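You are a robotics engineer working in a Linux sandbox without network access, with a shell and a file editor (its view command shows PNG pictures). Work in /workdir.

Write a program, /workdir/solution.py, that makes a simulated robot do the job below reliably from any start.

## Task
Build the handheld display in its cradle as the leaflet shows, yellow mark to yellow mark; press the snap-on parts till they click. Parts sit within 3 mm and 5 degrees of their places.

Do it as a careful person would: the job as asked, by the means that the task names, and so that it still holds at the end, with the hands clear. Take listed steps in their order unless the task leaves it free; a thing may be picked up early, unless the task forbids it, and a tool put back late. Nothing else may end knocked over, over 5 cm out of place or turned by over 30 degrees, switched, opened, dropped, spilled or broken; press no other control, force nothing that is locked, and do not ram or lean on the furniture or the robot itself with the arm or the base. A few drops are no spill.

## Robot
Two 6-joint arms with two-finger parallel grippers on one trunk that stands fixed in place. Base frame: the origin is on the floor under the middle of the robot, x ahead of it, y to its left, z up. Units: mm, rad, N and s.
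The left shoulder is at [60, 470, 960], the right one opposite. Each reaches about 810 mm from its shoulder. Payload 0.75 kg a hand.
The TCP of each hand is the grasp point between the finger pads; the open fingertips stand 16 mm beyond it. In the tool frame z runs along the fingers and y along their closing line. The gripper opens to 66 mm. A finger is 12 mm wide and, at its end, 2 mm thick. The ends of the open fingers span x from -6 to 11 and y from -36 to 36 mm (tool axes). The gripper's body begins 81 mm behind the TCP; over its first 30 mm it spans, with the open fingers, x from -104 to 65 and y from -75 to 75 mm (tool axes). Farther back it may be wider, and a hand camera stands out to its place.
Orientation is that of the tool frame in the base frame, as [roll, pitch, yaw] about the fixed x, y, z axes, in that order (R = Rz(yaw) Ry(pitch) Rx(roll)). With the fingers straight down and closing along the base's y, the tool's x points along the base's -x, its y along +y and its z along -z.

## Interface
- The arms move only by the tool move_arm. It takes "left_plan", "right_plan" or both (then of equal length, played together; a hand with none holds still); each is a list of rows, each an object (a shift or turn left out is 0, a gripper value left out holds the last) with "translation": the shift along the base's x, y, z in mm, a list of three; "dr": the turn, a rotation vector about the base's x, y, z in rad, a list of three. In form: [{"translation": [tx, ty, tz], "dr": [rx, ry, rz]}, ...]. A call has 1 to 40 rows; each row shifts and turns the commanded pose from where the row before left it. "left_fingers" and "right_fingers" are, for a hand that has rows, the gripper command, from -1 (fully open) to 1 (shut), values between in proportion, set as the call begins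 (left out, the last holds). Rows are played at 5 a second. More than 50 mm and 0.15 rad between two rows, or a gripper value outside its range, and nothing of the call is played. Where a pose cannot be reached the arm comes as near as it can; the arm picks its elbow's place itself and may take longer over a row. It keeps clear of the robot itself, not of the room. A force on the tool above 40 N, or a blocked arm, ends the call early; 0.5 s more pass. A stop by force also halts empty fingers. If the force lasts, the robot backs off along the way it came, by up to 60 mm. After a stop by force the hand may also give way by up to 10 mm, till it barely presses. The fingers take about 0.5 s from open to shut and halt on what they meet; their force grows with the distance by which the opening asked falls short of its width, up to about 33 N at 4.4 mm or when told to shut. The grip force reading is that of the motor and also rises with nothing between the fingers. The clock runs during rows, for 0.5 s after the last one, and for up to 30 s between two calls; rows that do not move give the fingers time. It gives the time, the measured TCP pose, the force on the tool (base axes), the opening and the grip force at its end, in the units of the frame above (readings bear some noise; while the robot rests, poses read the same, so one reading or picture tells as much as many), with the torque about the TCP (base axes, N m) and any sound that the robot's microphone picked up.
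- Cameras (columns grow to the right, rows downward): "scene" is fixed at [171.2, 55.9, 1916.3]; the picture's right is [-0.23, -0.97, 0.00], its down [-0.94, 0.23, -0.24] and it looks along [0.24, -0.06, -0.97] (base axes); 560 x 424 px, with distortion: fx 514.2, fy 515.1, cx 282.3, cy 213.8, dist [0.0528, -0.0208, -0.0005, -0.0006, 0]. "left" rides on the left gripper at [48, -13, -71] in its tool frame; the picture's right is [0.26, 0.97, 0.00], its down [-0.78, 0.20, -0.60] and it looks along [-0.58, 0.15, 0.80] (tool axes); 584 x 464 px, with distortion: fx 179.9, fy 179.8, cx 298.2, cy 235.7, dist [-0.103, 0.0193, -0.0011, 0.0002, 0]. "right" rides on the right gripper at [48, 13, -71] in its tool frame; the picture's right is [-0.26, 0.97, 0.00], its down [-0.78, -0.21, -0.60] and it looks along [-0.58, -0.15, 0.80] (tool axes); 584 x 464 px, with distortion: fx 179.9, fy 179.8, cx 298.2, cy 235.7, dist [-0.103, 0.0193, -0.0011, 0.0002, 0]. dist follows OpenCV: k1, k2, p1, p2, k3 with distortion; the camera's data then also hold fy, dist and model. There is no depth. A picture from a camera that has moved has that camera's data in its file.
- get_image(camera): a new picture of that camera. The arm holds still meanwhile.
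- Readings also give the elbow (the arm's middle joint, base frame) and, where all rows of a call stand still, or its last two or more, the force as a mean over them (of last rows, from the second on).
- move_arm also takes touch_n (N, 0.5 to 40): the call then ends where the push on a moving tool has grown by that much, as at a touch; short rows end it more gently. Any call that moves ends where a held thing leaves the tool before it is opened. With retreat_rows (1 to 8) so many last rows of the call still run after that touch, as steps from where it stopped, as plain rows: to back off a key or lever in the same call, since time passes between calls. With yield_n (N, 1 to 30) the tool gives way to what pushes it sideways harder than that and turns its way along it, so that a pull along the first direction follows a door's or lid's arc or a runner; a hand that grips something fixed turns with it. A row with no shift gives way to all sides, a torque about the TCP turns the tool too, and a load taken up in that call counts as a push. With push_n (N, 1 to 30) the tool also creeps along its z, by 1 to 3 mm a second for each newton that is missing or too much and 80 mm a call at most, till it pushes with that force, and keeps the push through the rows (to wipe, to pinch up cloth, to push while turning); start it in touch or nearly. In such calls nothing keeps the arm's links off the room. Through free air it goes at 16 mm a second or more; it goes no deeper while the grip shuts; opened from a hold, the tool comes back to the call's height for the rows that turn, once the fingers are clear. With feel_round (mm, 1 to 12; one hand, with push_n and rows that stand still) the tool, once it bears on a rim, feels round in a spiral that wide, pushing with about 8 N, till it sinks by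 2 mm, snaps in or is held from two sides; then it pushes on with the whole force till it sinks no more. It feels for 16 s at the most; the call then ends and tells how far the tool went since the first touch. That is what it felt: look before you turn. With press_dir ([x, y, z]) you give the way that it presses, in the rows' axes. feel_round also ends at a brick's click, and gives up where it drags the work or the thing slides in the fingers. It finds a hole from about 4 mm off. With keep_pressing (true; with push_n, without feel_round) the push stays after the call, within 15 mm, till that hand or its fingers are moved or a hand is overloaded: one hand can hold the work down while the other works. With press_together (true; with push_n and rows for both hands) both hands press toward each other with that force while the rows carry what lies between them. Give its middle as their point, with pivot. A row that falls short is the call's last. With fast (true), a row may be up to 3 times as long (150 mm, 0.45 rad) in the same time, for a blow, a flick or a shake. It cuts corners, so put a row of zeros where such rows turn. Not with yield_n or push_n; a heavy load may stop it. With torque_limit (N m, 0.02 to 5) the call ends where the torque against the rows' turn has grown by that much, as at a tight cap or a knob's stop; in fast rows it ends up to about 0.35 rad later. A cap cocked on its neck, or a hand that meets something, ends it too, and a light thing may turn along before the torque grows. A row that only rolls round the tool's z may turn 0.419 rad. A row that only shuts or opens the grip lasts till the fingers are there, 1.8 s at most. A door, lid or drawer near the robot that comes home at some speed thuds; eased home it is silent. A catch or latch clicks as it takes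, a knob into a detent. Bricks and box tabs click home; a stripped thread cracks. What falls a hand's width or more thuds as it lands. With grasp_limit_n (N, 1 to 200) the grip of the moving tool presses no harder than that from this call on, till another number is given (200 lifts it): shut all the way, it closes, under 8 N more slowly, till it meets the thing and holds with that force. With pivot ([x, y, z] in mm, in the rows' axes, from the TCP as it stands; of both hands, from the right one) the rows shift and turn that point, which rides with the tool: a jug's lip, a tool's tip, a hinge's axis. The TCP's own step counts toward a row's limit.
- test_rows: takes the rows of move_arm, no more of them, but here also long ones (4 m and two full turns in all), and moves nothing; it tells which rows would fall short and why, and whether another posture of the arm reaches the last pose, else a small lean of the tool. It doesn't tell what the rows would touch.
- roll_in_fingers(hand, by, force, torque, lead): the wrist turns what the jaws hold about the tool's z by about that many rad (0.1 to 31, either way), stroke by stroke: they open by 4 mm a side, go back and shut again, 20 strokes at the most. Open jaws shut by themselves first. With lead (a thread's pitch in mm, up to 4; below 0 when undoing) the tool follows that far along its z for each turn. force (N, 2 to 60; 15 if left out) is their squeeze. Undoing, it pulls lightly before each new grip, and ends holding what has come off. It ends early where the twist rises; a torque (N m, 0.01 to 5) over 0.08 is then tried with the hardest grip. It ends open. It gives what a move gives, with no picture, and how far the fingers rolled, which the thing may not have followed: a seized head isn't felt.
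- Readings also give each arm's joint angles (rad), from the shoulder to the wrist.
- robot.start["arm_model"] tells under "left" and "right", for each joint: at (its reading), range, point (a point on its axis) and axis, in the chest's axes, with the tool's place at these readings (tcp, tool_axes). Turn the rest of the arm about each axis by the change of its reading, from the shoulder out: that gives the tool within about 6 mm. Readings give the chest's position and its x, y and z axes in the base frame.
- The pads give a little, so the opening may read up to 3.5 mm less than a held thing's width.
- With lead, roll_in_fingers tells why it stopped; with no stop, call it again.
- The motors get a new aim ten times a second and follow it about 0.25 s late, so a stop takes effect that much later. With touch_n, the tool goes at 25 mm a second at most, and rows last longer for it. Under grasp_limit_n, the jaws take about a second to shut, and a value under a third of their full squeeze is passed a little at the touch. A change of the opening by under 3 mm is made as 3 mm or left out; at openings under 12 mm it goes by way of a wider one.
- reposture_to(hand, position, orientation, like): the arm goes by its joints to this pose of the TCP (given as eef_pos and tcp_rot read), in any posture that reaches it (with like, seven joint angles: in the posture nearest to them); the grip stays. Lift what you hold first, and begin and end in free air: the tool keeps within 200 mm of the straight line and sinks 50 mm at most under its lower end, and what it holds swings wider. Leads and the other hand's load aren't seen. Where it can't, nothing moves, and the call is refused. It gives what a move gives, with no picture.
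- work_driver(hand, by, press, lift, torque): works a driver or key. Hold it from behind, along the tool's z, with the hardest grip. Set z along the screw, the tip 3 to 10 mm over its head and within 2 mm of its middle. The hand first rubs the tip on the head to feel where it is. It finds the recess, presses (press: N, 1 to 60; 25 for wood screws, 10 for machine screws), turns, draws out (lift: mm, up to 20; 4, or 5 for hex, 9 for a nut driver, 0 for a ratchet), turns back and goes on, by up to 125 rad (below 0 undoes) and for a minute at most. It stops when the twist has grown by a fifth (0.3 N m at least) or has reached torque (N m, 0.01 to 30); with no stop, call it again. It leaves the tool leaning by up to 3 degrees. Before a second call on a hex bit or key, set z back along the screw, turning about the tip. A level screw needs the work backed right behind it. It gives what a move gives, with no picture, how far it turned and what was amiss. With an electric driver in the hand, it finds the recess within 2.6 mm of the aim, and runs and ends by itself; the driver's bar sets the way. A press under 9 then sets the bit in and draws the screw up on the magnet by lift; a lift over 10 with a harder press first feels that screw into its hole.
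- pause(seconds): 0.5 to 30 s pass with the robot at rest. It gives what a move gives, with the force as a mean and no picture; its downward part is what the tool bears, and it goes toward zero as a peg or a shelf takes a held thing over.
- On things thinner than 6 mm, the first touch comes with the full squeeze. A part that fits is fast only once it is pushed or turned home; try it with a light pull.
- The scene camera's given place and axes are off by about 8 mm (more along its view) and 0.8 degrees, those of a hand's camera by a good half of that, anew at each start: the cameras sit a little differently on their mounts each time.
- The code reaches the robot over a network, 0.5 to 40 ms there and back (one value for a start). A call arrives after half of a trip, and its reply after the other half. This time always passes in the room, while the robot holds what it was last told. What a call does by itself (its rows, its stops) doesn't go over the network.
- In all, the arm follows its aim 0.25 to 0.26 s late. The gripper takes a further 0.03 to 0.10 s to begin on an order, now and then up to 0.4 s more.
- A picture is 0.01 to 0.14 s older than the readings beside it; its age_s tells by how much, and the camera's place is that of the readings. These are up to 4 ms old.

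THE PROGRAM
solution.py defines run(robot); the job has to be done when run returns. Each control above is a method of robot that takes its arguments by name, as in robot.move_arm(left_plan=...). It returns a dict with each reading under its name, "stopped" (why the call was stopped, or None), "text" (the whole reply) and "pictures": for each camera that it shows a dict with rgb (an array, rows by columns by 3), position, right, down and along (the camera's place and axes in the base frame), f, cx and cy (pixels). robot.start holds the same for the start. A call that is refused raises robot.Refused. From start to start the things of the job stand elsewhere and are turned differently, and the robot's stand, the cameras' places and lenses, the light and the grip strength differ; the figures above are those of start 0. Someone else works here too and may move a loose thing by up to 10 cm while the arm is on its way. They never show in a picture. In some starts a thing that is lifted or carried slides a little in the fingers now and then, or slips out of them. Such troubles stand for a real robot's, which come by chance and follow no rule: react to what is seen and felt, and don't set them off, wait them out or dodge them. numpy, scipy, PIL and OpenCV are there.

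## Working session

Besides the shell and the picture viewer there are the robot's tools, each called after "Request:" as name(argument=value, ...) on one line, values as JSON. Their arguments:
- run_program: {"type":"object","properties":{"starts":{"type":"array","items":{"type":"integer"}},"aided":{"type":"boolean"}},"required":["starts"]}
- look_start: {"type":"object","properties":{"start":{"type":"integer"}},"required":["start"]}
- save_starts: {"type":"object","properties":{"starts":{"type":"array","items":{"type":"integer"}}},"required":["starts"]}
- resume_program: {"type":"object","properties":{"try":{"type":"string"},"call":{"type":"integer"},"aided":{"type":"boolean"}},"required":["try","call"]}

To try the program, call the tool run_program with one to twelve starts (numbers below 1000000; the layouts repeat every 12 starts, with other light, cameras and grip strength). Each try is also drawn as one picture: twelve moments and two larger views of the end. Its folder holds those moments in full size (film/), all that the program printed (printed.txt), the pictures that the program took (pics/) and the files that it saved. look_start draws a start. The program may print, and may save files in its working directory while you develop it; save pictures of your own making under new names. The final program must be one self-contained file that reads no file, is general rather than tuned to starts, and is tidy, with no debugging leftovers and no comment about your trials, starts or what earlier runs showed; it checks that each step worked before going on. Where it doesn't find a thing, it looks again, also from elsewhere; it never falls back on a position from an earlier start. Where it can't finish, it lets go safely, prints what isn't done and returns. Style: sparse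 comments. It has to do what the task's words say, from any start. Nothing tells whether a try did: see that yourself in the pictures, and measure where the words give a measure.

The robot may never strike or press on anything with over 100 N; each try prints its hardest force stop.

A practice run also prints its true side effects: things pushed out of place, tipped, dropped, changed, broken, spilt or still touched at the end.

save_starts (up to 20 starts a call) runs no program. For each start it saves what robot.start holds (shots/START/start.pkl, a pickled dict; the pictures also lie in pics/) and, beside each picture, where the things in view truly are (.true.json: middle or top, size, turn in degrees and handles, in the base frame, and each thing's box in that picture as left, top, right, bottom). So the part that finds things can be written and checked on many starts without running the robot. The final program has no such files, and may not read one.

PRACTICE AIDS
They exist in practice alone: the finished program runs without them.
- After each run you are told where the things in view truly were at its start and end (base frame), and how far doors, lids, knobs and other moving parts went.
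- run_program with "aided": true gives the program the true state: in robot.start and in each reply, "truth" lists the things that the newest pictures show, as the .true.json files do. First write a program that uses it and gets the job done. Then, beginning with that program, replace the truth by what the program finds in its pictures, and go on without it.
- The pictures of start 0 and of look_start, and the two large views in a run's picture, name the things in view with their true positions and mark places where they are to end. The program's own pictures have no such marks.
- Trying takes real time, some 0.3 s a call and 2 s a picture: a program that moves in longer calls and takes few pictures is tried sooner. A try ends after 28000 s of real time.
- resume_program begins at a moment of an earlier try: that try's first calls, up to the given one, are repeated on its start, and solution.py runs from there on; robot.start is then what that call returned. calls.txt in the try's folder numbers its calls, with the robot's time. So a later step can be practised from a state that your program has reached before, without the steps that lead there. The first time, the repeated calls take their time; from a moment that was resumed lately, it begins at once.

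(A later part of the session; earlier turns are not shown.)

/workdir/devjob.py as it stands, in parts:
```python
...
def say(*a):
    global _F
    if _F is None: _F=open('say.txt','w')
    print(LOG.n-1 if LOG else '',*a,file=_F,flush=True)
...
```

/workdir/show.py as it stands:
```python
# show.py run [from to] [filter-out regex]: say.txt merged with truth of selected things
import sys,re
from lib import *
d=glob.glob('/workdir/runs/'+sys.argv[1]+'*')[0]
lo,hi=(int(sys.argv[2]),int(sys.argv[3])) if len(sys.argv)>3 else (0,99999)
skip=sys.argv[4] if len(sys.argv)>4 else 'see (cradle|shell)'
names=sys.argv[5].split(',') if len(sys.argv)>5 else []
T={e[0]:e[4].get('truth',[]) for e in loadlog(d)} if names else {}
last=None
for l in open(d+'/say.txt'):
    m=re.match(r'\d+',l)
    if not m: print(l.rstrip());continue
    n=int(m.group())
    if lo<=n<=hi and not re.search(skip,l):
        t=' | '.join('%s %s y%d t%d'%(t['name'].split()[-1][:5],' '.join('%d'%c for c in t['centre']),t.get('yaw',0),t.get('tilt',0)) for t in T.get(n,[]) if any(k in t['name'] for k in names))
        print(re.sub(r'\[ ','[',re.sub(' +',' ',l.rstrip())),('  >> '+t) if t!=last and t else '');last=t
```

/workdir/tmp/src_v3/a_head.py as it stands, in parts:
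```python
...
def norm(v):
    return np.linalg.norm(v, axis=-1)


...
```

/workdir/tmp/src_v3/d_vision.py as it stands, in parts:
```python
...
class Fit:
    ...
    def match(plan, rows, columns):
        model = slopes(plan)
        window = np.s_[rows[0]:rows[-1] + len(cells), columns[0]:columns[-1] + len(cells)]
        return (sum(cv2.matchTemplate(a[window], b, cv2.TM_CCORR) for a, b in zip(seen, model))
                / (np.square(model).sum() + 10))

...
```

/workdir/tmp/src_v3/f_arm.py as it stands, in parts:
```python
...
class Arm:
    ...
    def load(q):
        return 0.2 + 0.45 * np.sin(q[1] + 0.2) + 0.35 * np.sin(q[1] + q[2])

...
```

View /workdir/tmp/a.png

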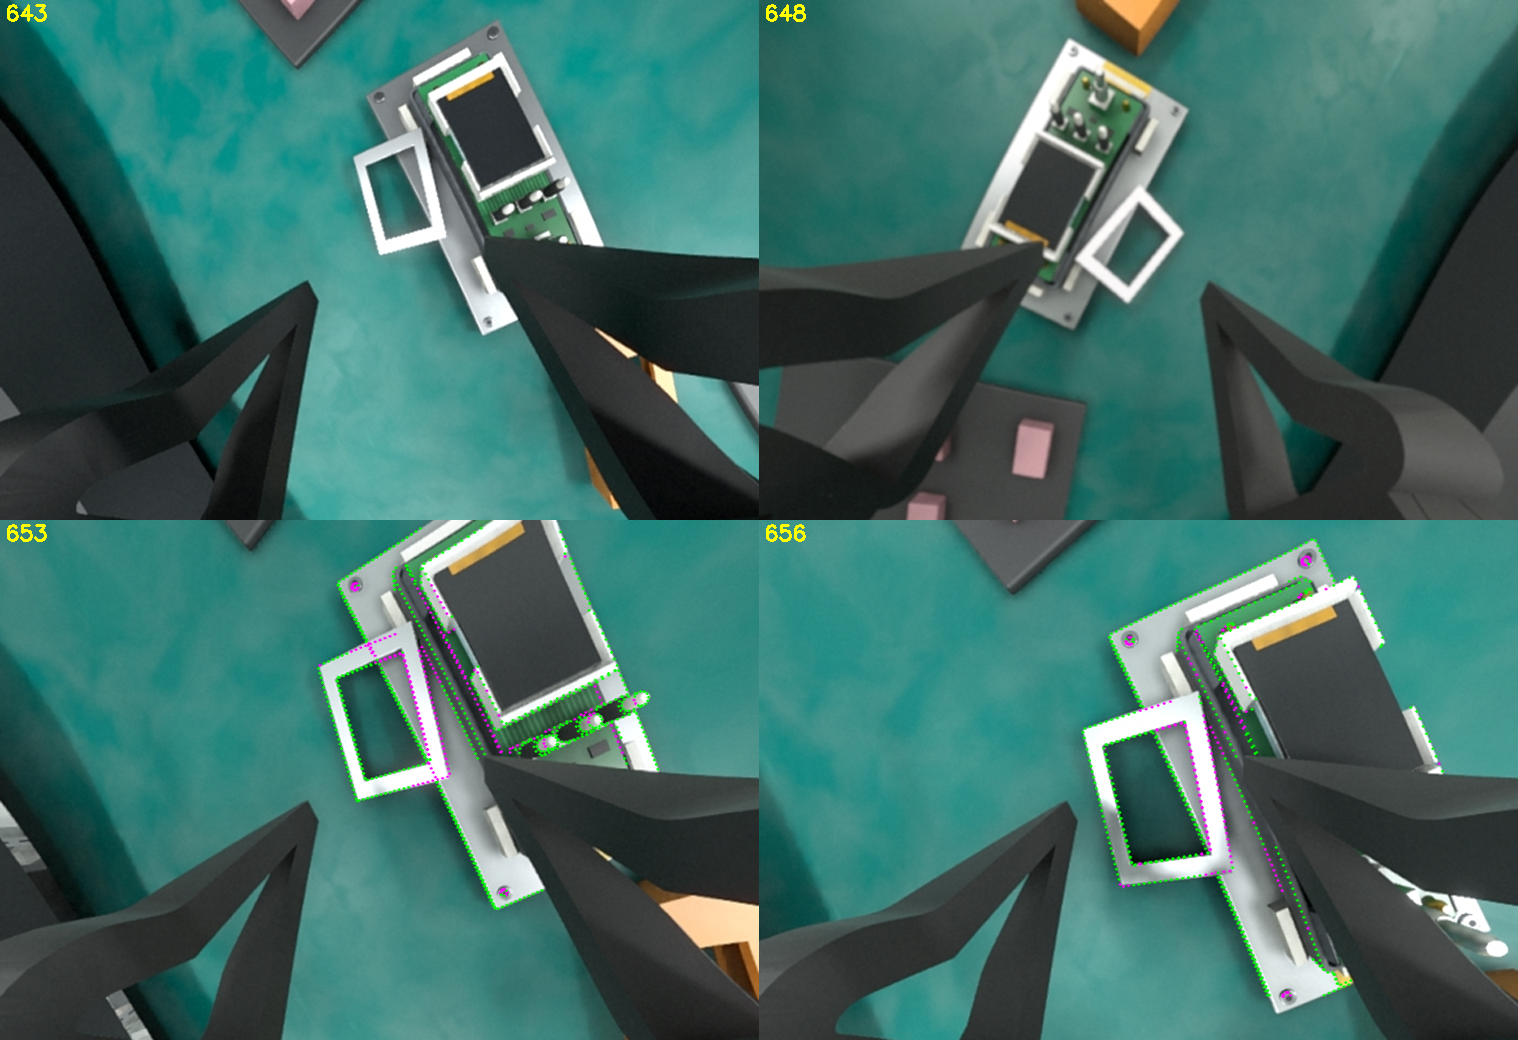

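```bash
cd /workdir && python3 - <<'E'
import re,glob
for d in sorted(glob.glob('runs/027*')):
    L=[re.sub(' +',' ',l.strip()) for l in open(d+'/say.txt')];cur=''
    for i,l in enumerate(L):
        m=re.match(r'\d+ ([a-z ]+) (left|right) \[',l)
        if m and 'see' not in l: cur=m[1]
        if 'TEXT' in l and 'press' in L[i+1]: print(d[-3:],cur,'|',L[i-1].split(' ',1)[1],'|',L[i+1].split(' ',1)[1][:22])
E
f(){ python3 show.py $1 $2 $3 'see (cradle|shell|board|frame)' "$4" | cut -c1-170 | sed 's/ F \[/ F[/'; echo; }; f 027_start124 46 61 shell; f 027_start127 145 163 battery; f 027_start122 572 583 diffuser;  f 027_start120 255 292 spacer | cut -c1-220 | tail -22
```

```text
120 battery | press 4 [ 0.1 0.2 -0.4] F [-1.9 -2.8 8.8] | press 8 [ 0. -0.1 -1.8
121 battery | press 8 [ 0.4 0.3 -1.3] F [ 8.1 6.3 13. ] | press 12 [-0.2 -0.2 -1
121 frame | press 12 [ 0.8 -0.3 -1.5] F [-0.1 -0.1 17.3] | press 16 [ 0.3 0. -2.4
122 battery | press 4 [ 0.6 0.5 -0.4] F [-5.6 -5.6 8.5] | press 8 [ 0.2 0.2 -1.6
122 frame | press 16 [-1.1 0.6 -0.8] F [10.2 -7.5 19.2] | press 20 [-1.3 1.2 -1.
122 bezel | press 8 [-0.2 0. -0.3] F [ 6.9 -4.3 16.4] | press 12 [-0.3 0.3 -1.
122 cover | press 16 [ 0.3 0.2 -0.9] F [ 4.5 3.5 20.6] | press 20 [ 0.3 -0.1 -2
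122 knob | press 12 [2. 0.3 0.6] F [-7.5 -9.4 25.8] | press 16 [ 1.5 0.1 -0.
123 battery | press 4 [ 0.4 0.8 -0.5] F [ 3.6 -3.5 11.1] | press 8 [-0. 0.6 -1.4]
123 frame | press 12 [ 0.8 -0.4 -0.9] F [-3.9 2. 15.4] | press 16 [ 0.5 -0.2 -2
124 frame | press 12 [-0.1 0.5 -0.6] F [ 2.9 -1. 18.3] | press 16 [-0.4 1.1 -2.
124 bezel | press 16 [ 0.5 -0.5 -1.3] F [-2. 1.1 18.6] | press 20 [ 0.3 -0.5 -2
124 cover | press 4 [ 0.2 0.3 -0.4] F [-8.2 -5.9 9.2] | press 8 [ 0.1 0.1 -1.6
125 battery | press 8 [ 0.5 0.5 -0.8] F [ 1.8 1.3 14.9] | press 12 [ 0.2 0.2 -1.
125 frame | press 12 [ 0.4 -0.3 -1.1] F [-1.6 1.4 18.7] | press 16 [ 0.4 -0.1 -2
126 battery | touch [-1.1 3.5 1.2] | press 4 [-0.2 -0.1 -1.
127 battery | press 8 [ 0.6 0.7 -1.2] F [ 5.2 2.9 15.8] | press 12 [ 0.1 0.2 -2.
127 frame | press 24 [ 0.9 -0.4 -1.8] F [ 4.7 -2.9 25.9] | press 28 [ 0.7 0.1 -2.
127 bezel | press 20 [ 0.6 -0.5 -1.2] F [ 5.4 -3.6 22.1] | press 24 [ 0.6 -0.4 -2
127 cover | press 12 [ 0.7 0.7 -1.3] F [ 5.6 3.9 16.2] | press 16 [ 0.4 0.8 -2.
46 diffuser [556.7 303.6 757. ] 92 0.85   >> shell 411 -209 752 y-76 t0
46 spacer [604.7 -278.4 746. ] 0 0.76 
46 light guide [552.8 395.1 757. ] 89 0.75 
46 frame [476.7 205.3 757. ] 92 0.71 
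46 spacer [604.8 -329.9 746. ] 0 0.71 
46 spacer [605.3 -226. 746. ] 0 0.7 
46 spacer [605. -381.5 746. ] 0 0.68 
46 speaker [511.1 -354.4 740. ] 0 0.67 
46 screen [562. 212.1 757. ] -84 0.65 
46 green cap [654.9 -330. 746. ] 0 0.62 
46 cover [536.3 -230.1 740. ] -90 0.61 
46 knob [654.9 -381.6 746. ] 0 0.6 
46 bezel [642.6 307.2 753. ] 93 0.57 
46 red cap [655.4 -226.2 746. ] 0 0.54 
46 battery [377.1 -391.4 740. ] -115 0.53 
46 yellow cap [655.1 -277.9 746. ] 0 0.53 
46 board [469.7 349.8 757. ] -86 0.5 
46 shell [405.3 -208.9 740. ] -76 0.49 
46 CHECKPOINT 0 
46 shell right [30. 180. 180.] 
50 TROUBLE the shell is not where it was   >> shell 375 -134 752 y-77 t0
56 sight [(0.52, array([368.7, -134.5, 740. ]), 'shell'), (0.51, array([368.9, -135.3, 743. ]), 'shell'), (0.24, array([371.1, -140.1, 753. ]), 'shell')] 
61 sight [(0.51, array([368.3, -134.6, 740. ]), 'shell'), (0.51, array([368.3, -134.6, 743. ]), 'shell'), (0.26, array([368.4, -134.8, 740. ]), 'shell'), (0.25, array([36
61 shell left [30. 0. 0.] 

145 CHECKPOINT 2   >> batte 405 -356 745 y-64 t0
145 battery right [30. 180. 180.] 
149 see battery OK 0.84 n94 s2 [0.4 -0.1 -1.5 1. -3.5 -0.7] 
152 see battery NO 0.02 n90 s0 [0.1 0. 0. 0. 0. 1.3]   >> batte 325 -371 745 y-69 t0
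152 TROUBLE the battery is not where it was 
158 sight [(0.63, array([315.5, -375.8, 740. ]), 'battery'), (0.63, array([315.7, -375.9, 743. ]), 'battery'), (0.43, array([318.9, -376.3, 757.7]), 'battery'), (0.19, ar
163 sight [(0.7, array([315.3, -376.6, 743. ]), 'battery'), (0.69, array([315.4, -376.4, 740. ]), 'battery'), (0.67, array([315.1, -377. , 757.7]), 'battery'), (0.27, arr
163 battery right [30. 180. 180.] 

572 nudge [0.7 -1.2 3. ] F[-1.3 2.2 6.2]   >> diffu 499 7 782 y-89 t5
572 slide [3. -1.1 1. ] F[-1.3 2.2 6.2] 
573 slide [3.1 -0.9 0.8] F[-10.2 7.6 6.3] 
574 slide [3.1 -1. 0.9] F[-9.3 5.7 5.7] 
575 slide [2.7 -0. 1. ] F[-11.9 5.1 5.9]   >> diffu 499 8 782 y-89 t6
576 down [2.1 -0. 4.3 -71.2 -67.8 -16.1]   >> diffu 500 8 782 y-89 t6
580 nudge [1.4 -0.3 20. ] F[13.4 -9.7 -3.6]   >> diffu 500 9 778 y-87 t0
581 nudge [2.5 -0.7 21.5] F[-3.7 2.6 -1.8] 
582 nudge [2.8 -0.9 22.2] F[-3.7 2.1 -1.5] 
582 touch [0.9 2.8 16.2] 
583 rubbed [7.1 10.2 0.4] [2.9 -2.5 5.7]   >> diffu 500 11 778 y-88 t0

267 nudge [0. -0.8 24.4] F[-0.5 0.6 2.1]   >> space 632 -244 752 y-87 t0 | space 486 51 760 y-50 t0 | space 515 50 792 y-72 t1 | space 639 -400 752 y-87 t0
268 nudge [0.1 -0.9 20.7] F[-1.1 -1.6 3.1]   >> space 632 -244 752 y-87 t0 | space 486 51 760 y-50 t0 | space 515 50 788 y-73 t1 | space 639 -400 752 y-87 t0
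269 nudge [-1.2 -0.6 16.3] F[-3. -5. 3.5]   >> space 632 -244 752 y-87 t0 | space 486 51 760 y-50 t0 | space 514 50 784 y-73 t1 | space 639 -400 752 y-87 t0
270 nudge [-1.9 -0.7 13.2] F[-6.2 -7.6 2.3]   >> space 632 -244 752 y-87 t0 | space 486 51 760 y-50 t0 | space 513 50 781 y-73 t1 | space 639 -400 752 y-87 t0
271 nudge [1. 2.8 12.7] F[-12.1 -12.7 1.7]   >> space 632 -244 752 y-87 t0 | space 486 51 760 y-50 t0 | space 516 54 780 y-72 t1 | space 639 -400 752 y-87 t0
272 nudge [2. 3.9 12.8] F[-11. -12.9 2.8]   >> space 632 -244 752 y-87 t0 | space 486 51 760 y-50 t0 | space 517 55 780 y-72 t1 | space 639 -400 752 y-87 t0
273 nudge [2.5 5. 12.1] F[9.6 12.6 5.8]   >> space 632 -244 752 y-87 t0 | space 486 51 760 y-50 t0 | space 518 55 780 y-72 t4 | space 639 -400 752 y-87 t0
274 nudge [2.9 5.6 11.6] F[9.8 13.2 7.3]   >> space 632 -244 752 y-87 t0 | space 486 51 760 y-50 t0 | space 518 56 780 y-72 t9 | space 639 -400 752 y-87 t0
275 felt [6.4 7.1 8.2]   >> space 632 -244 752 y-87 t0 | space 486 50 760 y-50 t0 | space 522 57 773 y-45 t55 | space 639 -400 752 y-87 t0
275 down [9.4 -1.9 8.2 -5.6 -31.1 -19.8] 
281 see spacer NO 0.10 n20 s0 [-0.3 0.1 0.1 -0. -0.2 0. ]   >> space 632 -244 752 y-87 t0 | space 486 51 760 y-50 t0 | space 521 58 773 y-45 t64 | space 639 -400 752 y-87
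281 left False [-0. 0. -0. -0. -0. -0.] 
281 TROUBLE the spacer does not sit right 
288 sight [(0.48, array([521.9, 47.3, 746. ]), 'tipped spacer'), (0.39, array([521.9, 48.6, 746. ]), 'spacer'), (0.37, array([521.8, 48.5, 746. ]), 'spacer'), (0.32, arra
292 sight [(0.5, array([522.1, 49.2, 746. ]), 'tipped spacer'), (0.38, array([521.2, 49.9, 746. ]), 'spacer'), (0.31, array([521.2, 50.8, 756.8]), 'tipped spacer'), (0.24
292 TROUBLE no grip on the tipped spacer is within reach 
292 TROUBLE no grip on the tipped spacer is within reach 
292 TROUBLE no grip on the tipped spacer is within reach 
292 TROUBLE no grip on the tipped spacer is within reach 
292 TROUBLE no grip on the tipped spacer is within reach 
292 TROUBLE no grip on the tipped spacer is within reach 
```

```bash
cd /workdir && cat > t35.py <<'E'
import pickle,numpy as np,sys
from scipy.optimize import least_squares
np.set_printoptions(precision=2,suppress=True,linewidth=200)
D=pickle.load(open('tmp/calls.pkl','rb'))
for o in D: o['s']=-o['F']@o['J'][:3,:3]/230
seqs=[];cur=[]
for z,a,b in zip(D,D[1:],D[2:]):
    if a['run']==b['run'] and a['side']==b['side'] and b['nudge'] and not b['stop'] and a['c'] is not None and b['c'] is not None and b['F'][2]<5:
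        cur=(cur or [z,a])+[b]
    else:
        if len(cur)>3 and cur[0]['side']==cur[1]['side']: seqs.append(cur)
        cur=[]
N=len(seqs);M=max(map(len,seqs))
def arr(k): return np.array([[S[min(t,len(S)-1)][k] if S[min(t,len(S)-1)][k] is not None else S[1][k] for t in range(M)] for S in seqs])
q,c,s,J,p=arr('q')*1e3,arr('c')*1e3,arr('s'),arr('J')[:,:,:3]/1e3,arr('p')
ok=np.array([[2<=t<len(S) for t in range(M)] for S in seqs])
sg=np.array([1 if S[0]['side']=='left' else -1 for S in seqs])
r=p[:,1,:2]-np.c_[60+0*sg,470*sg];r/=np.linalg.norm(r,axis=1)[:,None]
B=np.zeros((N,3,3));B[:,0,:2]=r;B[:,1,0]=-r[:,1];B[:,1,1]=r[:,0];B[:,2,2]=1
J=np.einsum('nij,ntjk->ntik',B,J)
def model(x,use=1):
    P,G,C,L=x[:24].reshape(4,6);mid,blend,bias,k0,rev,b0=x[24:30]
    u=P*np.clip((q[:,1]-q[:,0])/k0,-1,1);u[:,1]=P[1]
    if use: u[:,2]+=b0*(s[:,1,2]-mid-u[:,2])
    E=np.zeros((N,M,6));inn=np.zeros(N)
    for t in range(2,M):
        dc=c[:,t]-c[:,t-1];dq=q[:,t]-q[:,t-1]
        X=u+dc+rev*inn[:,None]*[0,-.45,1,0,-.55,0]
        pred=G*(X-np.clip(X,-P,P))+C*X;pred[:,1]=np.maximum(pred[:,1]+bias,0)
        E[:,t]=pred-dq
        u=u+dc-dq
        lim=P+np.abs(dq)*(1/np.maximum(G,.3)-1)*L
        slid=np.clip(np.abs(dq)/x[30:36],0,1)
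        u=np.clip(u,-lim,lim);u+=slid*(np.sign(dq)*lim-u)*x[36]
        inn=use*blend*(s[:,t,2]-mid-u[:,2]);u[:,2]+=inn
    return E
def cart(E): return np.einsum('ntij,ntj->nti',J,E)[ok]
x0=np.r_[2.7,15,7.5,2.5,3.8,2.8,[.9]*6,[.02]*6,[1]*6,-2,.6,0,3,0,.6,[2]*6,.5]
for use in (0,1):
    f=least_squares(lambda x:np.r_[(cart(model(x,use))*[1,1,.4]).ravel(),(model(x,use)[ok]*.08).ravel(),(x-x0)/(np.abs(x0)+.5)*.7],x0,loss='soft_l1',max_nfev=30)
    e=cart(model(f.x,use));print(use,'sd',e.std(0),'p99',np.percentile(np.abs(e),99,axis=0),model(f.x,use)[ok].std(0));print(f.x[:24].reshape(4,6),f.x[24:])
x=x0.copy();x[6:12]=1;x[12:18]=0;e=cart(model(x,0));print('old',e.std(0),np.percentile(np.abs(e),99,axis=0))
E
python3 t35.py
```

```text
0 sd [0.56 0.45 1.04] p99 [1.94 1.51 2.82] [0.85 1.79 2.15 3.34 1.79 3.53]
[[ 2.76 28.02  6.88  1.76  3.36  3.4 ]
 [ 0.68  0.85  0.85  0.77  0.66  0.86]
 [ 0.11  0.02  0.07  0.12  0.18  0.08]
 [ 0.29  0.36  0.76  0.36  0.1   0.44]] [-2.    0.6   0.02  4.09  0.    0.6   1.61 10.56  2.2   2.77  2.95  2.62  0.74]
1 sd [0.53 0.45 1.02] p99 [1.69 1.51 2.68] [0.85 1.8  2.04 3.34 1.77 3.54]
[[ 2.74 23.55  7.46  2.09  3.99  3.43]
 [ 0.68  0.86  0.83  0.74  0.65  0.86]
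 [ 0.11  0.01  0.08  0.16  0.2   0.09]
 [ 0.42  0.42  0.46  0.31  0.13  0.47]] [-2.52  0.22  0.02  3.88 -0.43  0.42  1.53  6.68  2.65  2.88  2.88  2.43  0.66]
old [0.66 0.51 1.15] [2.27 1.68 3.36]
```

```bash
cd /workdir && cat >> t35.py <<'E'
E=model(f.x,1);pickle.dump((f.x,E[ok],(c[:,1:]-c[:,:-1])[ok[:,1:]],(q[:,1:]-q[:,:-1])[ok[:,1:]]),open('tmp/armfit.pkl','wb'))
e=cart(E);dz=-np.einsum('ntj,ntj->nt',J[:,1:,2],c[:,1:]-c[:,:-1])[ok[:,1:]];de=np.abs((c[:,1:]-c[:,:-1])[ok[:,1:]][:,2])
for lo,hi in((-9,0),(0,1),(1,2),(2,3),(3,9)):
    m=(dz>lo)&(dz<=hi)&(de<5);print(lo,hi,m.sum(),e[m].mean(0),e[m].std(0))
for lo,hi in((0,2),(2,5),(5,10),(10,20),(20,99)):
    m=(de>lo)&(de<=hi);print('elbow',lo,hi,m.sum(),e[m].mean(0),e[m].std(0))
E
python3 t35.py | tail -10; grep -n "middle\|PLAY" src/*.py | cut -c1-110
```

```text
-9 0 119 [-0.06 -0.01  0.06] [0.32 0.5  0.47]
0 1 451 [-0.04 -0.02 -0.08] [0.35 0.37 0.64]
1 2 349 [-0.04 -0.01 -0.14] [0.43 0.38 0.96]
2 3 1446 [-0.    0.    0.04] [0.45 0.42 0.89]
3 9 453 [-0.01  0.02 -0.1 ] [0.44 0.47 0.92]
elbow 0 2 2195 [-0.02  0.01 -0.05] [0.4  0.41 0.85]
elbow 2 5 623 [-0.   -0.02  0.06] [0.5  0.45 0.86]
elbow 5 10 256 [ 0.05 -0.06  0.33] [0.66 0.48 1.01]
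elbow 10 20 73 [-0.32  0.07 -0.83] [1.05 0.47 3.2 ]
elbow 20 99 300 [ 0.07 -0.04  0.18] [0.91 0.65 1.21]
src/d_vision.py:124:    """Per row: place (in steps from the middle) and height of the best peak near `centre`
src/f_arm.py:19:    PLAY = np.array([2.7, 15, 7.5, 2.5, 3.8, 2.8]) / 1000
src/f_arm.py:35:        self.way, self.middle = np.zeros(6), np.zeros(6)
src/f_arm.py:191:        self.middle = self.q - self.command + self.PLAY * self.way
src/f_arm.py:204:            turned = self.command + trial @ per_mm.T + self.middle - before
src/f_arm.py:205:            risk = np.c_[0.14 * (trial - miss * [0, 0, 1]), 200 * np.maximum(self.PLAY[1] - t
src/f_arm.py:206:            turned -= np.clip(turned, -self.PLAY, self.PLAY)
src/f_arm.py:211:        seen = np.where(slid, lag + self.PLAY * self.way, np.clip(self.middle, lag - self.PLA
src/f_arm.py:212:        self.middle += 0.5 * (seen - self.middle)
src/f_arm.py:223:        self.command, self.aim = self.q - self.middle + self.PLAY * self.way, self.q
src/h_job.py:3:# base, seat: the part it is put on, and where.  grip: how far behind the part's middle and how
src/h_job.py:439:        """Rests the fingertips on the middle of the thing."""
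src/h_job.py:498:                    middle, rim = (np.median(lookup(view.rgb, view.project(pts)).sum(1)) for 
src/h_job.py:499:                    say("  end", side, middle, rim, view.project(face[0][0]))
src/h_job.py:500:                    if not ALLENDS: return (middle < 0.85 * rim) == (side > 0)
```

```bash
cd /workdir && wc -l src/*.py && cat src/a_head.py src/f_arm.py
```

```text
   93 src/a_head.py
   97 src/b_solids.py
  129 src/c_parts.py
  286 src/d_vision.py
   37 src/e_belief.py
  269 src/f_arm.py
  119 src/g_scene.py
  564 src/h_job.py
 1594 total
"""Assembles the handheld display in its cradle, guided by the two hand cameras."""
from collections import namedtuple
from copy import copy
from itertools import product

import cv2
import numpy as np
from numpy.lib.stride_tricks import sliding_window_view
from scipy.linalg import block_diag
from scipy.ndimage import gaussian_filter1d
from scipy.spatial import ConvexHull
from scipy.spatial.transform import Rotation

cv2.setNumThreads(1)
DEG = np.pi / 180
LEVER = np.array([1, 1, 1, 150, 150, 150])


# ---------------------------------------------------------------- poses (4 x 4, mm)

def pose(p=(0, 0, 0), rot=None):
    T = np.eye(4)
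    T[:3, 3] = p
    if rot is not None:
        T[:3, :3] = rot
    return T


def rotation(v):
    return cv2.Rodrigues(np.asarray(v, float))[0]


def twist(d):
    return pose(d[:3], rotation(d[3:]))


def untwist(T):
    return np.r_[T[:3, 3], Rotation.from_matrix(T[:3, :3]).as_rotvec()]


def gap(A, B):
    """The shift and the turn from A to B, in the base's axes."""
    return np.r_[B[:3, 3] - A[:3, 3], Rotation.from_matrix(B[:3, :3] @ A[:3, :3].T).as_rotvec()]


def inv(T):
    return pose(-T[:3, :3].T @ T[:3, 3], T[:3, :3].T)


def apply(T, pts):
    return np.asarray(pts, float) @ T[:3, :3].T + T[:3, 3]


def flat(x, y, z, yaw=0.0):
    return pose((x, y, z), rotation((0, 0, yaw)))


def leaning(heading, lean):
    """Tool axes with the camera's side towards `heading` and the fingers leaning that way by `lean`."""
    return rotation((0, 0, heading)) @ rotation((0, np.pi - lean, 0)) @ rotation((0, 0, np.pi))


def yaw_of(T):
    return np.arctan2(T[1, 0] - T[0, 1], T[0, 0] + T[1, 1])


def tilt_of(T):
    return np.arccos(np.clip(T[2, 2], -1, 1))


def shifted(T, d):
    return pose(T[:3, 3] + d, T[:3, :3])


def wrap(a, period=2 * np.pi):
    return (a + period / 2) % period - period / 2


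def norm(v):
    return np.linalg.norm(v, axis=-1)


def adjoint(T):
    """Carries a twist from the frame T to the frame that T is given in."""
    R, (x, y, z) = T[:3, :3], T[:3, 3]
    return np.block([[R, np.array([[0, -z, y], [z, 0, -x], [-y, x, 0]]) @ R], [np.zeros((3, 3)), R]])


def root(covariance):
    values, vectors = np.linalg.eigh(covariance)
    return vectors * np.sqrt(np.maximum(values, 0))


# ---------------------------------------------------------------- one arm

class Trouble(Exception):
    """A step did not work."""


class Lost(Trouble):
    """A part is not where it should be."""


class Arm:
    """An arm with its calibration. Joint angles `q` are as the motors read; poses are of the true fingers."""
    # joint offsets, shoulder and elbow sag, twists of base and tool, a twist that only holds near by, the camera's mount
    DOUBT = np.r_[[0.04] * 6, 0.01, 0.01, [3] * 3, [0.008] * 3, [2] * 3, [0.008] * 3, [0.35] * 3, [0.002] * 3,
                  5, 5, 8, [0.012] * 3]
    LOCAL, MOUNT = slice(20, 26), slice(26, 32)
    LONGEST = 597
    FRICTION = np.array([2.6, 0, 6, 2.7, 4.5, 2.5]) / 1000
    PLAY = np.array([2.7, 15, 7.5, 2.5, 3.8, 2.8]) / 1000
    STIFFNESS = np.array([240, 240, 227, 190, 190, 190]) * 1000
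    REVERSAL = np.array([0.8, 0.5, 3, 2, 2, 2]) / 1000
    SCATTER = np.array([1.5, 2, 2, 2.5, 3, 3]) / 1000

    def __init__(self, robot, side, belief):
        self.robot, self.side, self.belief = robot, side, belief
        self.sign = 1 if side == "left" else -1
        model, chest = robot.start["arm_model"][side], np.array(robot.start["chest position"])
        self.real = [i for i, (low, high) in enumerate(model["range"]) if high > low]
        self.zero, self.range, points, axes = (np.array(model[k])[self.real] for k in ("at", "range", "point", "axis"))
        self.points, self.axes = points + chest, axes / norm(axes)[:, None]
        self.tool = pose(model["tcp"] + chest, Rotation.from_matrix(np.transpose(model["tool_axes"])).as_matrix())
        self.mount = inv(self.stated_pose(robot.start)) @ View(robot.start["pictures"][side]).T
        self.errors, self.slot = np.zeros(len(self.DOUBT)), belief.join(self, self.DOUBT)
        self.trail, self.shoulder_play = np.array([0, 5, 7, -1, 0, 0]) / 1000, 0.045
        self.way, self.middle = np.zeros(6), np.zeros(6)
        self.command, self.adrift, self.snaps = None, False, 0
        self.read(robot.start)
        self.last_look = self.hand()

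    def correct(self, change):
        self.errors += change

    def chain(self, q):
        """The tool pose that the robot reckons with, and its Jacobian."""
        T, centres, axes = np.eye(4), np.empty((6, 3)), np.empty((6, 3))
        for i, angle in enumerate(q - self.zero):
            centres[i], axes[i] = apply(T, self.points[i]), T[:3, :3] @ self.axes[i]
            R = rotation(self.axes[i] * angle)
            T = T @ pose(self.points[i] - R @ self.points[i], R)
        T = T @ self.tool
        return T, np.c_[np.cross(axes, T[:3, 3] - centres), axes].T

    def hand(self, q=None, errors=None):
        q, e = self.q if q is None else q, self.errors if errors is None else errors
        sag = np.r_[0, e[6] * (np.sin(q[1]) - 0.7), e[7] * (np.sin(q[1] + q[2]) - 1), 0, 0, 0]
        base = pose(self.points[1])
        return base @ twist(e[8:14]) @ inv(base) @ self.chain(q + e[:6] + sag)[0] @ twist(e[14:20]) @ twist(e[20:26])

    def camera(self, errors=None):
        e = self.errors if errors is None else errors
        return self.hand(errors=e) @ self.mount @ twist(e[self.MOUNT])

    def sensitivity(self, frame, in_hand):
        """How each of the arm's errors makes a body at `frame` seem twisted to the camera."""
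        T = self.camera()
        steps = np.diag(self.DOUBT) * 1e-3
        J = np.array([untwist(inv(T) @ self.camera(self.errors + d)) / d.sum() for d in steps]).T
        if in_hand:
            J[:, :self.MOUNT.start] = 0
        return -adjoint(inv(frame) @ T) @ J

    def look(self):
        keep = 0.9 * np.exp(-norm(gap(self.last_look, self.hand()) * LEVER) / 150)
        slot = slice(self.slot.start + self.LOCAL.start, self.slot.start + self.LOCAL.stop)
        self.belief.rewrite(slot, self.belief.rows((slot, keep * np.eye(6))))
        self.belief.loosen(slot, np.sqrt(1 - keep ** 2) * self.DOUBT[self.LOCAL])
        self.errors[self.LOCAL] *= keep
        self.last_look = self.hand()
        view = View(self.call("get_image", camera=self.side)["pictures"][self.side])
        view.T, view.fingers = self.camera(), self.fingers()
        return view

    def joints(self, goal, seed, model=None):
        q = np.array(seed, float)
        for _ in range(40):
            T, J = self.chain(q)
            miss = gap(model(q) if model else T, goal)
            if np.abs(miss * LEVER).max() < 0.005:
                return q
            J = J * LEVER[:, None]
            step = np.linalg.solve(J.T @ J + 25 * np.eye(6), J.T @ (miss * LEVER))
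            q += step * min(1, 0.5 / np.abs(step).max())
            q[2] = max(q[2], 0.25)
        return None

    def solve(self, goal, spare=0):
        """Joint angles well within the arm's limits that put the fingers at `goal`, or None."""
        wrist = apply(goal, (0, 0, -200)) - self.points[1]
        if norm(wrist) > self.LONGEST + 15:
            return None
        waist = -self.sign * np.arctan2(wrist[1], wrist[0])
        roll = wrap(waist + self.sign * np.arctan2(-goal[1, 0], -goal[0, 0]))
        q = self.joints(goal, (waist, 0.5, 1.1, 0, 1.4, roll), self.hand)
        if q is None:
            return None
        q = wrap(q)
        wrist = apply(self.chain(q)[0], (0, 0, -200)) - self.points[1]
        within = (q > self.range[:, 0] + 0.015) & (q < self.range[:, 1] - 0.015)
        return q if within.all() and norm(wrist) < self.LONGEST - spare else None

    def call(self, control, **arguments):
        reply = getattr(self.robot, control)(**arguments)
        self.snaps += sum(line.count("snap") for line in reply["text"].splitlines() if line.startswith("heard"))
        return reply

    def stated_pose(self, reply):
        turn = Rotation.from_euler("xyz", reply[self.side + "_tcp_rot"])
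        return pose(reply[self.side + "_eef_pos"], turn.as_matrix())

    def read(self, reply):
        """The joint readings are coarse, so the tool's pose refines them."""
        angles = np.array(reply[self.side + "_joint angles"])[self.real]
        T, J = self.chain(angles)
        weight = 1 / np.array([0.05] * 3 + [0.0007] * 3) ** 2
        miss = gap(T, self.stated_pose(reply))
        self.q = angles + np.linalg.solve((J.T * weight) @ J + np.eye(6) / 0.0005 ** 2, (J.T * weight) @ miss)
        self.opening = reply[self.side + "_gripper_width"]
        self.force = np.array(reply[self.side + "_contact_force"])
        self.reply = reply

    def lag(self, q, way):
        """How far the joints rest from their command after turning the given way."""
        lag = self.trail - self.FRICTION * way
        lag[1] += self.shoulder_play * self.load(q) * (1 - way[1]) / 2
        return lag

    @staticmethod
    def load(q):
        return 0.2 + 0.45 * np.sin(q[1] + 0.2) + 0.35 * np.sin(q[1] + q[2])

    def take_control(self, q):
        """Goes to `q` in free air, after which the robot's commanded pose is known."""
        self.aim, self.command, self.adrift = q, q - self.lag(q, self.way), False
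        T, like = self.chain(self.command)[0], np.zeros(7)
        like[self.real] = q
        self.read(self.call("reposture_to", hand=self.side, position=T[:3, 3].tolist(), like=like.tolist(),
                            orientation=Rotation.from_matrix(T[:3, :3]).as_euler("xyz").tolist()))

    def play(self, rows, **options):
        """Returns whether all rows were played."""
        self.read(self.call("move_arm", **{self.side + "_plan": rows}, **options))
        if self.reply["stopped"]:
            say("  STOP", self.reply["stopped"][:110])
            self.command, self.aim, self.adrift = self.q, self.q, False
            if "left the tool" in self.reply["stopped"]:
                raise Lost("the part slipped from the fingers")
        return not self.reply["stopped"]

    def send(self, commands, **options):
        rows, T = [], self.chain(self.command)[0]
        for q in commands:
            step, T = gap(T, self.chain(q)[0]), self.chain(q)[0]
            count = int(max(norm(step[:3]) / 49, norm(step[3:]) / 0.148)) + 1
            rows += [{"translation": (step[:3] / count).tolist(), "dr": (step[3:] / count).tolist()}] * count
        if not all(self.play(rows[i:i + 40], **options) for i in range(0, len(rows), 40)):
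            return False
        self.command = commands[-1]
        return True

    def follow(self, path):
        """Drives through the joint angles in `path`, with each joint's friction taken up ahead."""
        self.aim = np.r_[self.q[0], self.aim[1:]]
        self.way[0] = 0
        commands = []
        for q in path:
            way = np.clip(self.way + (q - self.aim) / self.REVERSAL, -1, 1)
            if abs(way[1] - self.way[1]) > 0.5:
                commands.append(self.aim - self.lag(self.aim, way))
            self.aim, self.way = q, way
            commands.append(q - self.lag(q, way))
        if not self.send([*commands, commands[-1]]):
            raise Trouble("the %s arm met something" % self.side)
        if self.adrift:
            self.take_control(self.aim)
        J = self.chain(self.q)[1] / np.array([0.4] * 3 + [0.006] * 3)[:, None]
        miss = 0.6 * np.linalg.solve(J.T @ J + np.diag(self.SCATTER ** -2), J.T @ J @ (self.q - self.aim))
        if self.way[1] < 0.9:
            self.shoulder_play += 0.36 * (self.q - self.aim)[1] * (self.way[1] < -0.9)
            miss *= [0, 0, 0.2, 0.2, 0.2, 0.2]
        self.trail += miss * [0.3, 1, 1, 1, 1, 1]
        self.middle = self.q - self.command + self.PLAY * self.way

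    def nudge(self, point, target):
        """One short step down that brings `point` of the hand to `target`, allowing for the joints' play.

        The commanded orientation stays as it is, because any turn scatters the arm by a millimetre.
        """
        before, (T, J) = self.q, self.chain(self.command)
        miss, per_mm = target - apply(self.hand(), point), np.linalg.inv(J)[:, :3]
        effect = np.array([apply(self.hand(before + d), point) - target + miss for d in 1e-3 * np.eye(6)]) * 1e3
        shift, rng = miss, np.random.default_rng(0)
        for width in (2.5, 0.8, 0.25):
            trial = np.vstack([shift, shift + width * rng.standard_normal((1500, 3))])
            turned = self.command + trial @ per_mm.T + self.middle - before
            risk = np.c_[0.14 * (trial - miss * [0, 0, 1]), 200 * np.maximum(self.PLAY[1] - turned[:, 1], 0)]
            turned -= np.clip(turned, -self.PLAY, self.PLAY)
            shift = trial[norm(np.c_[(turned @ effect - miss) * [1, 1, 0.5], risk]).argmin()]
        self.send([self.joints(shifted(T, shift), self.command)])
        lag, slid = self.q - self.command, np.abs(self.q - before) > 7e-4
        self.way = np.where(slid, np.sign(self.q - before), self.way)
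        seen = np.where(slid, lag + self.PLAY * self.way, np.clip(self.middle, lag - self.PLAY, lag + self.PLAY))
        self.middle += 0.5 * (seen - self.middle)
        self.aim = self.q

    def shift(self, d):
        self.send([self.joints(shifted(self.chain(self.command)[0], d), self.command)])
        self.aim = self.q

    def bear(self, force, shifts=np.zeros((3, 3)), **options):
        """The robot itself keeps a downward push through the shifts, which leaves its command unknown."""
        self.adrift = True
        self.play([{"translation": d.tolist()} for d in shifts], push_n=force, press_dir=[0, 0, -1], **options)
        self.command, self.aim = self.q - self.middle + self.PLAY * self.way, self.q
        if not self.adrift:
            self.command = self.q

    def press(self, point):
        """Leans straight down on `point` of the hand, harder and harder till it clicks, and eases off again."""
        rest, start, down = self.command, apply(self.hand(), point), np.array([0, 0, -1])
        wrench = np.r_[down, np.cross(start - self.hand()[:3, 3], down)]
        per_newton = wrench @ self.chain(self.q)[1] / self.STIFFNESS
        snaps = self.snaps
        for force in range(4, 54, 4):
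            done = self.send([rest + force * per_newton] * 2)
            say("   press", force, apply(self.hand(), point) - start, "F", self.force)
            if self.snaps > snaps or not done or norm((apply(self.hand(), point) - start)[:2]) > 4:
                break
        if done:
            self.send([rest + share * force * per_newton for share in (0.75, 0.5, 0.25, 0, 0)])
        self.aim = self.q

    def move(self, goal, pace=30):
        """Moves the fingers to `goal`, at `pace` mm a row, their height changing evenly."""
        q = self.solve(goal)
        if q is None:
            raise Trouble("a pose is out of reach")
        if norm(gap(self.hand(self.aim), self.hand())[:3]) > 4:
            self.aim = self.q
        start = self.hand(self.aim)
        count = int(1.4 * max(norm(gap(start, goal)[:3]) / pace, np.abs(q - self.aim).max() / 0.1)) + 1
        path = []
        for s in (1 - np.cos(np.arange(1, count + 1) * np.pi / count)) / 2:
            between = self.aim + s * (q - self.aim)
            if count > 3:
                rise = start[2, 3] + s * (goal[2, 3] - start[2, 3]) - self.hand(between)[2, 3]
                bend = np.array([0, 1, 0, 0, -1, 0])
                between = between + bend * rise / (self.chain(between)[1][2] @ bend)
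            path.append(between)
        self.follow(path)

    def fingers(self):
        T = self.hand()
        return [(shape, T @ pose((0, side * self.opening / 2, 0))) for side, shape in zip(SIDES, FINGERS)]

    def set_opening(self, opening, rows=3, **options):
        options[self.side + "_fingers"] = float(np.clip(1 - opening / 33, -1, 1))
        self.send([self.command] * rows, **options)
```

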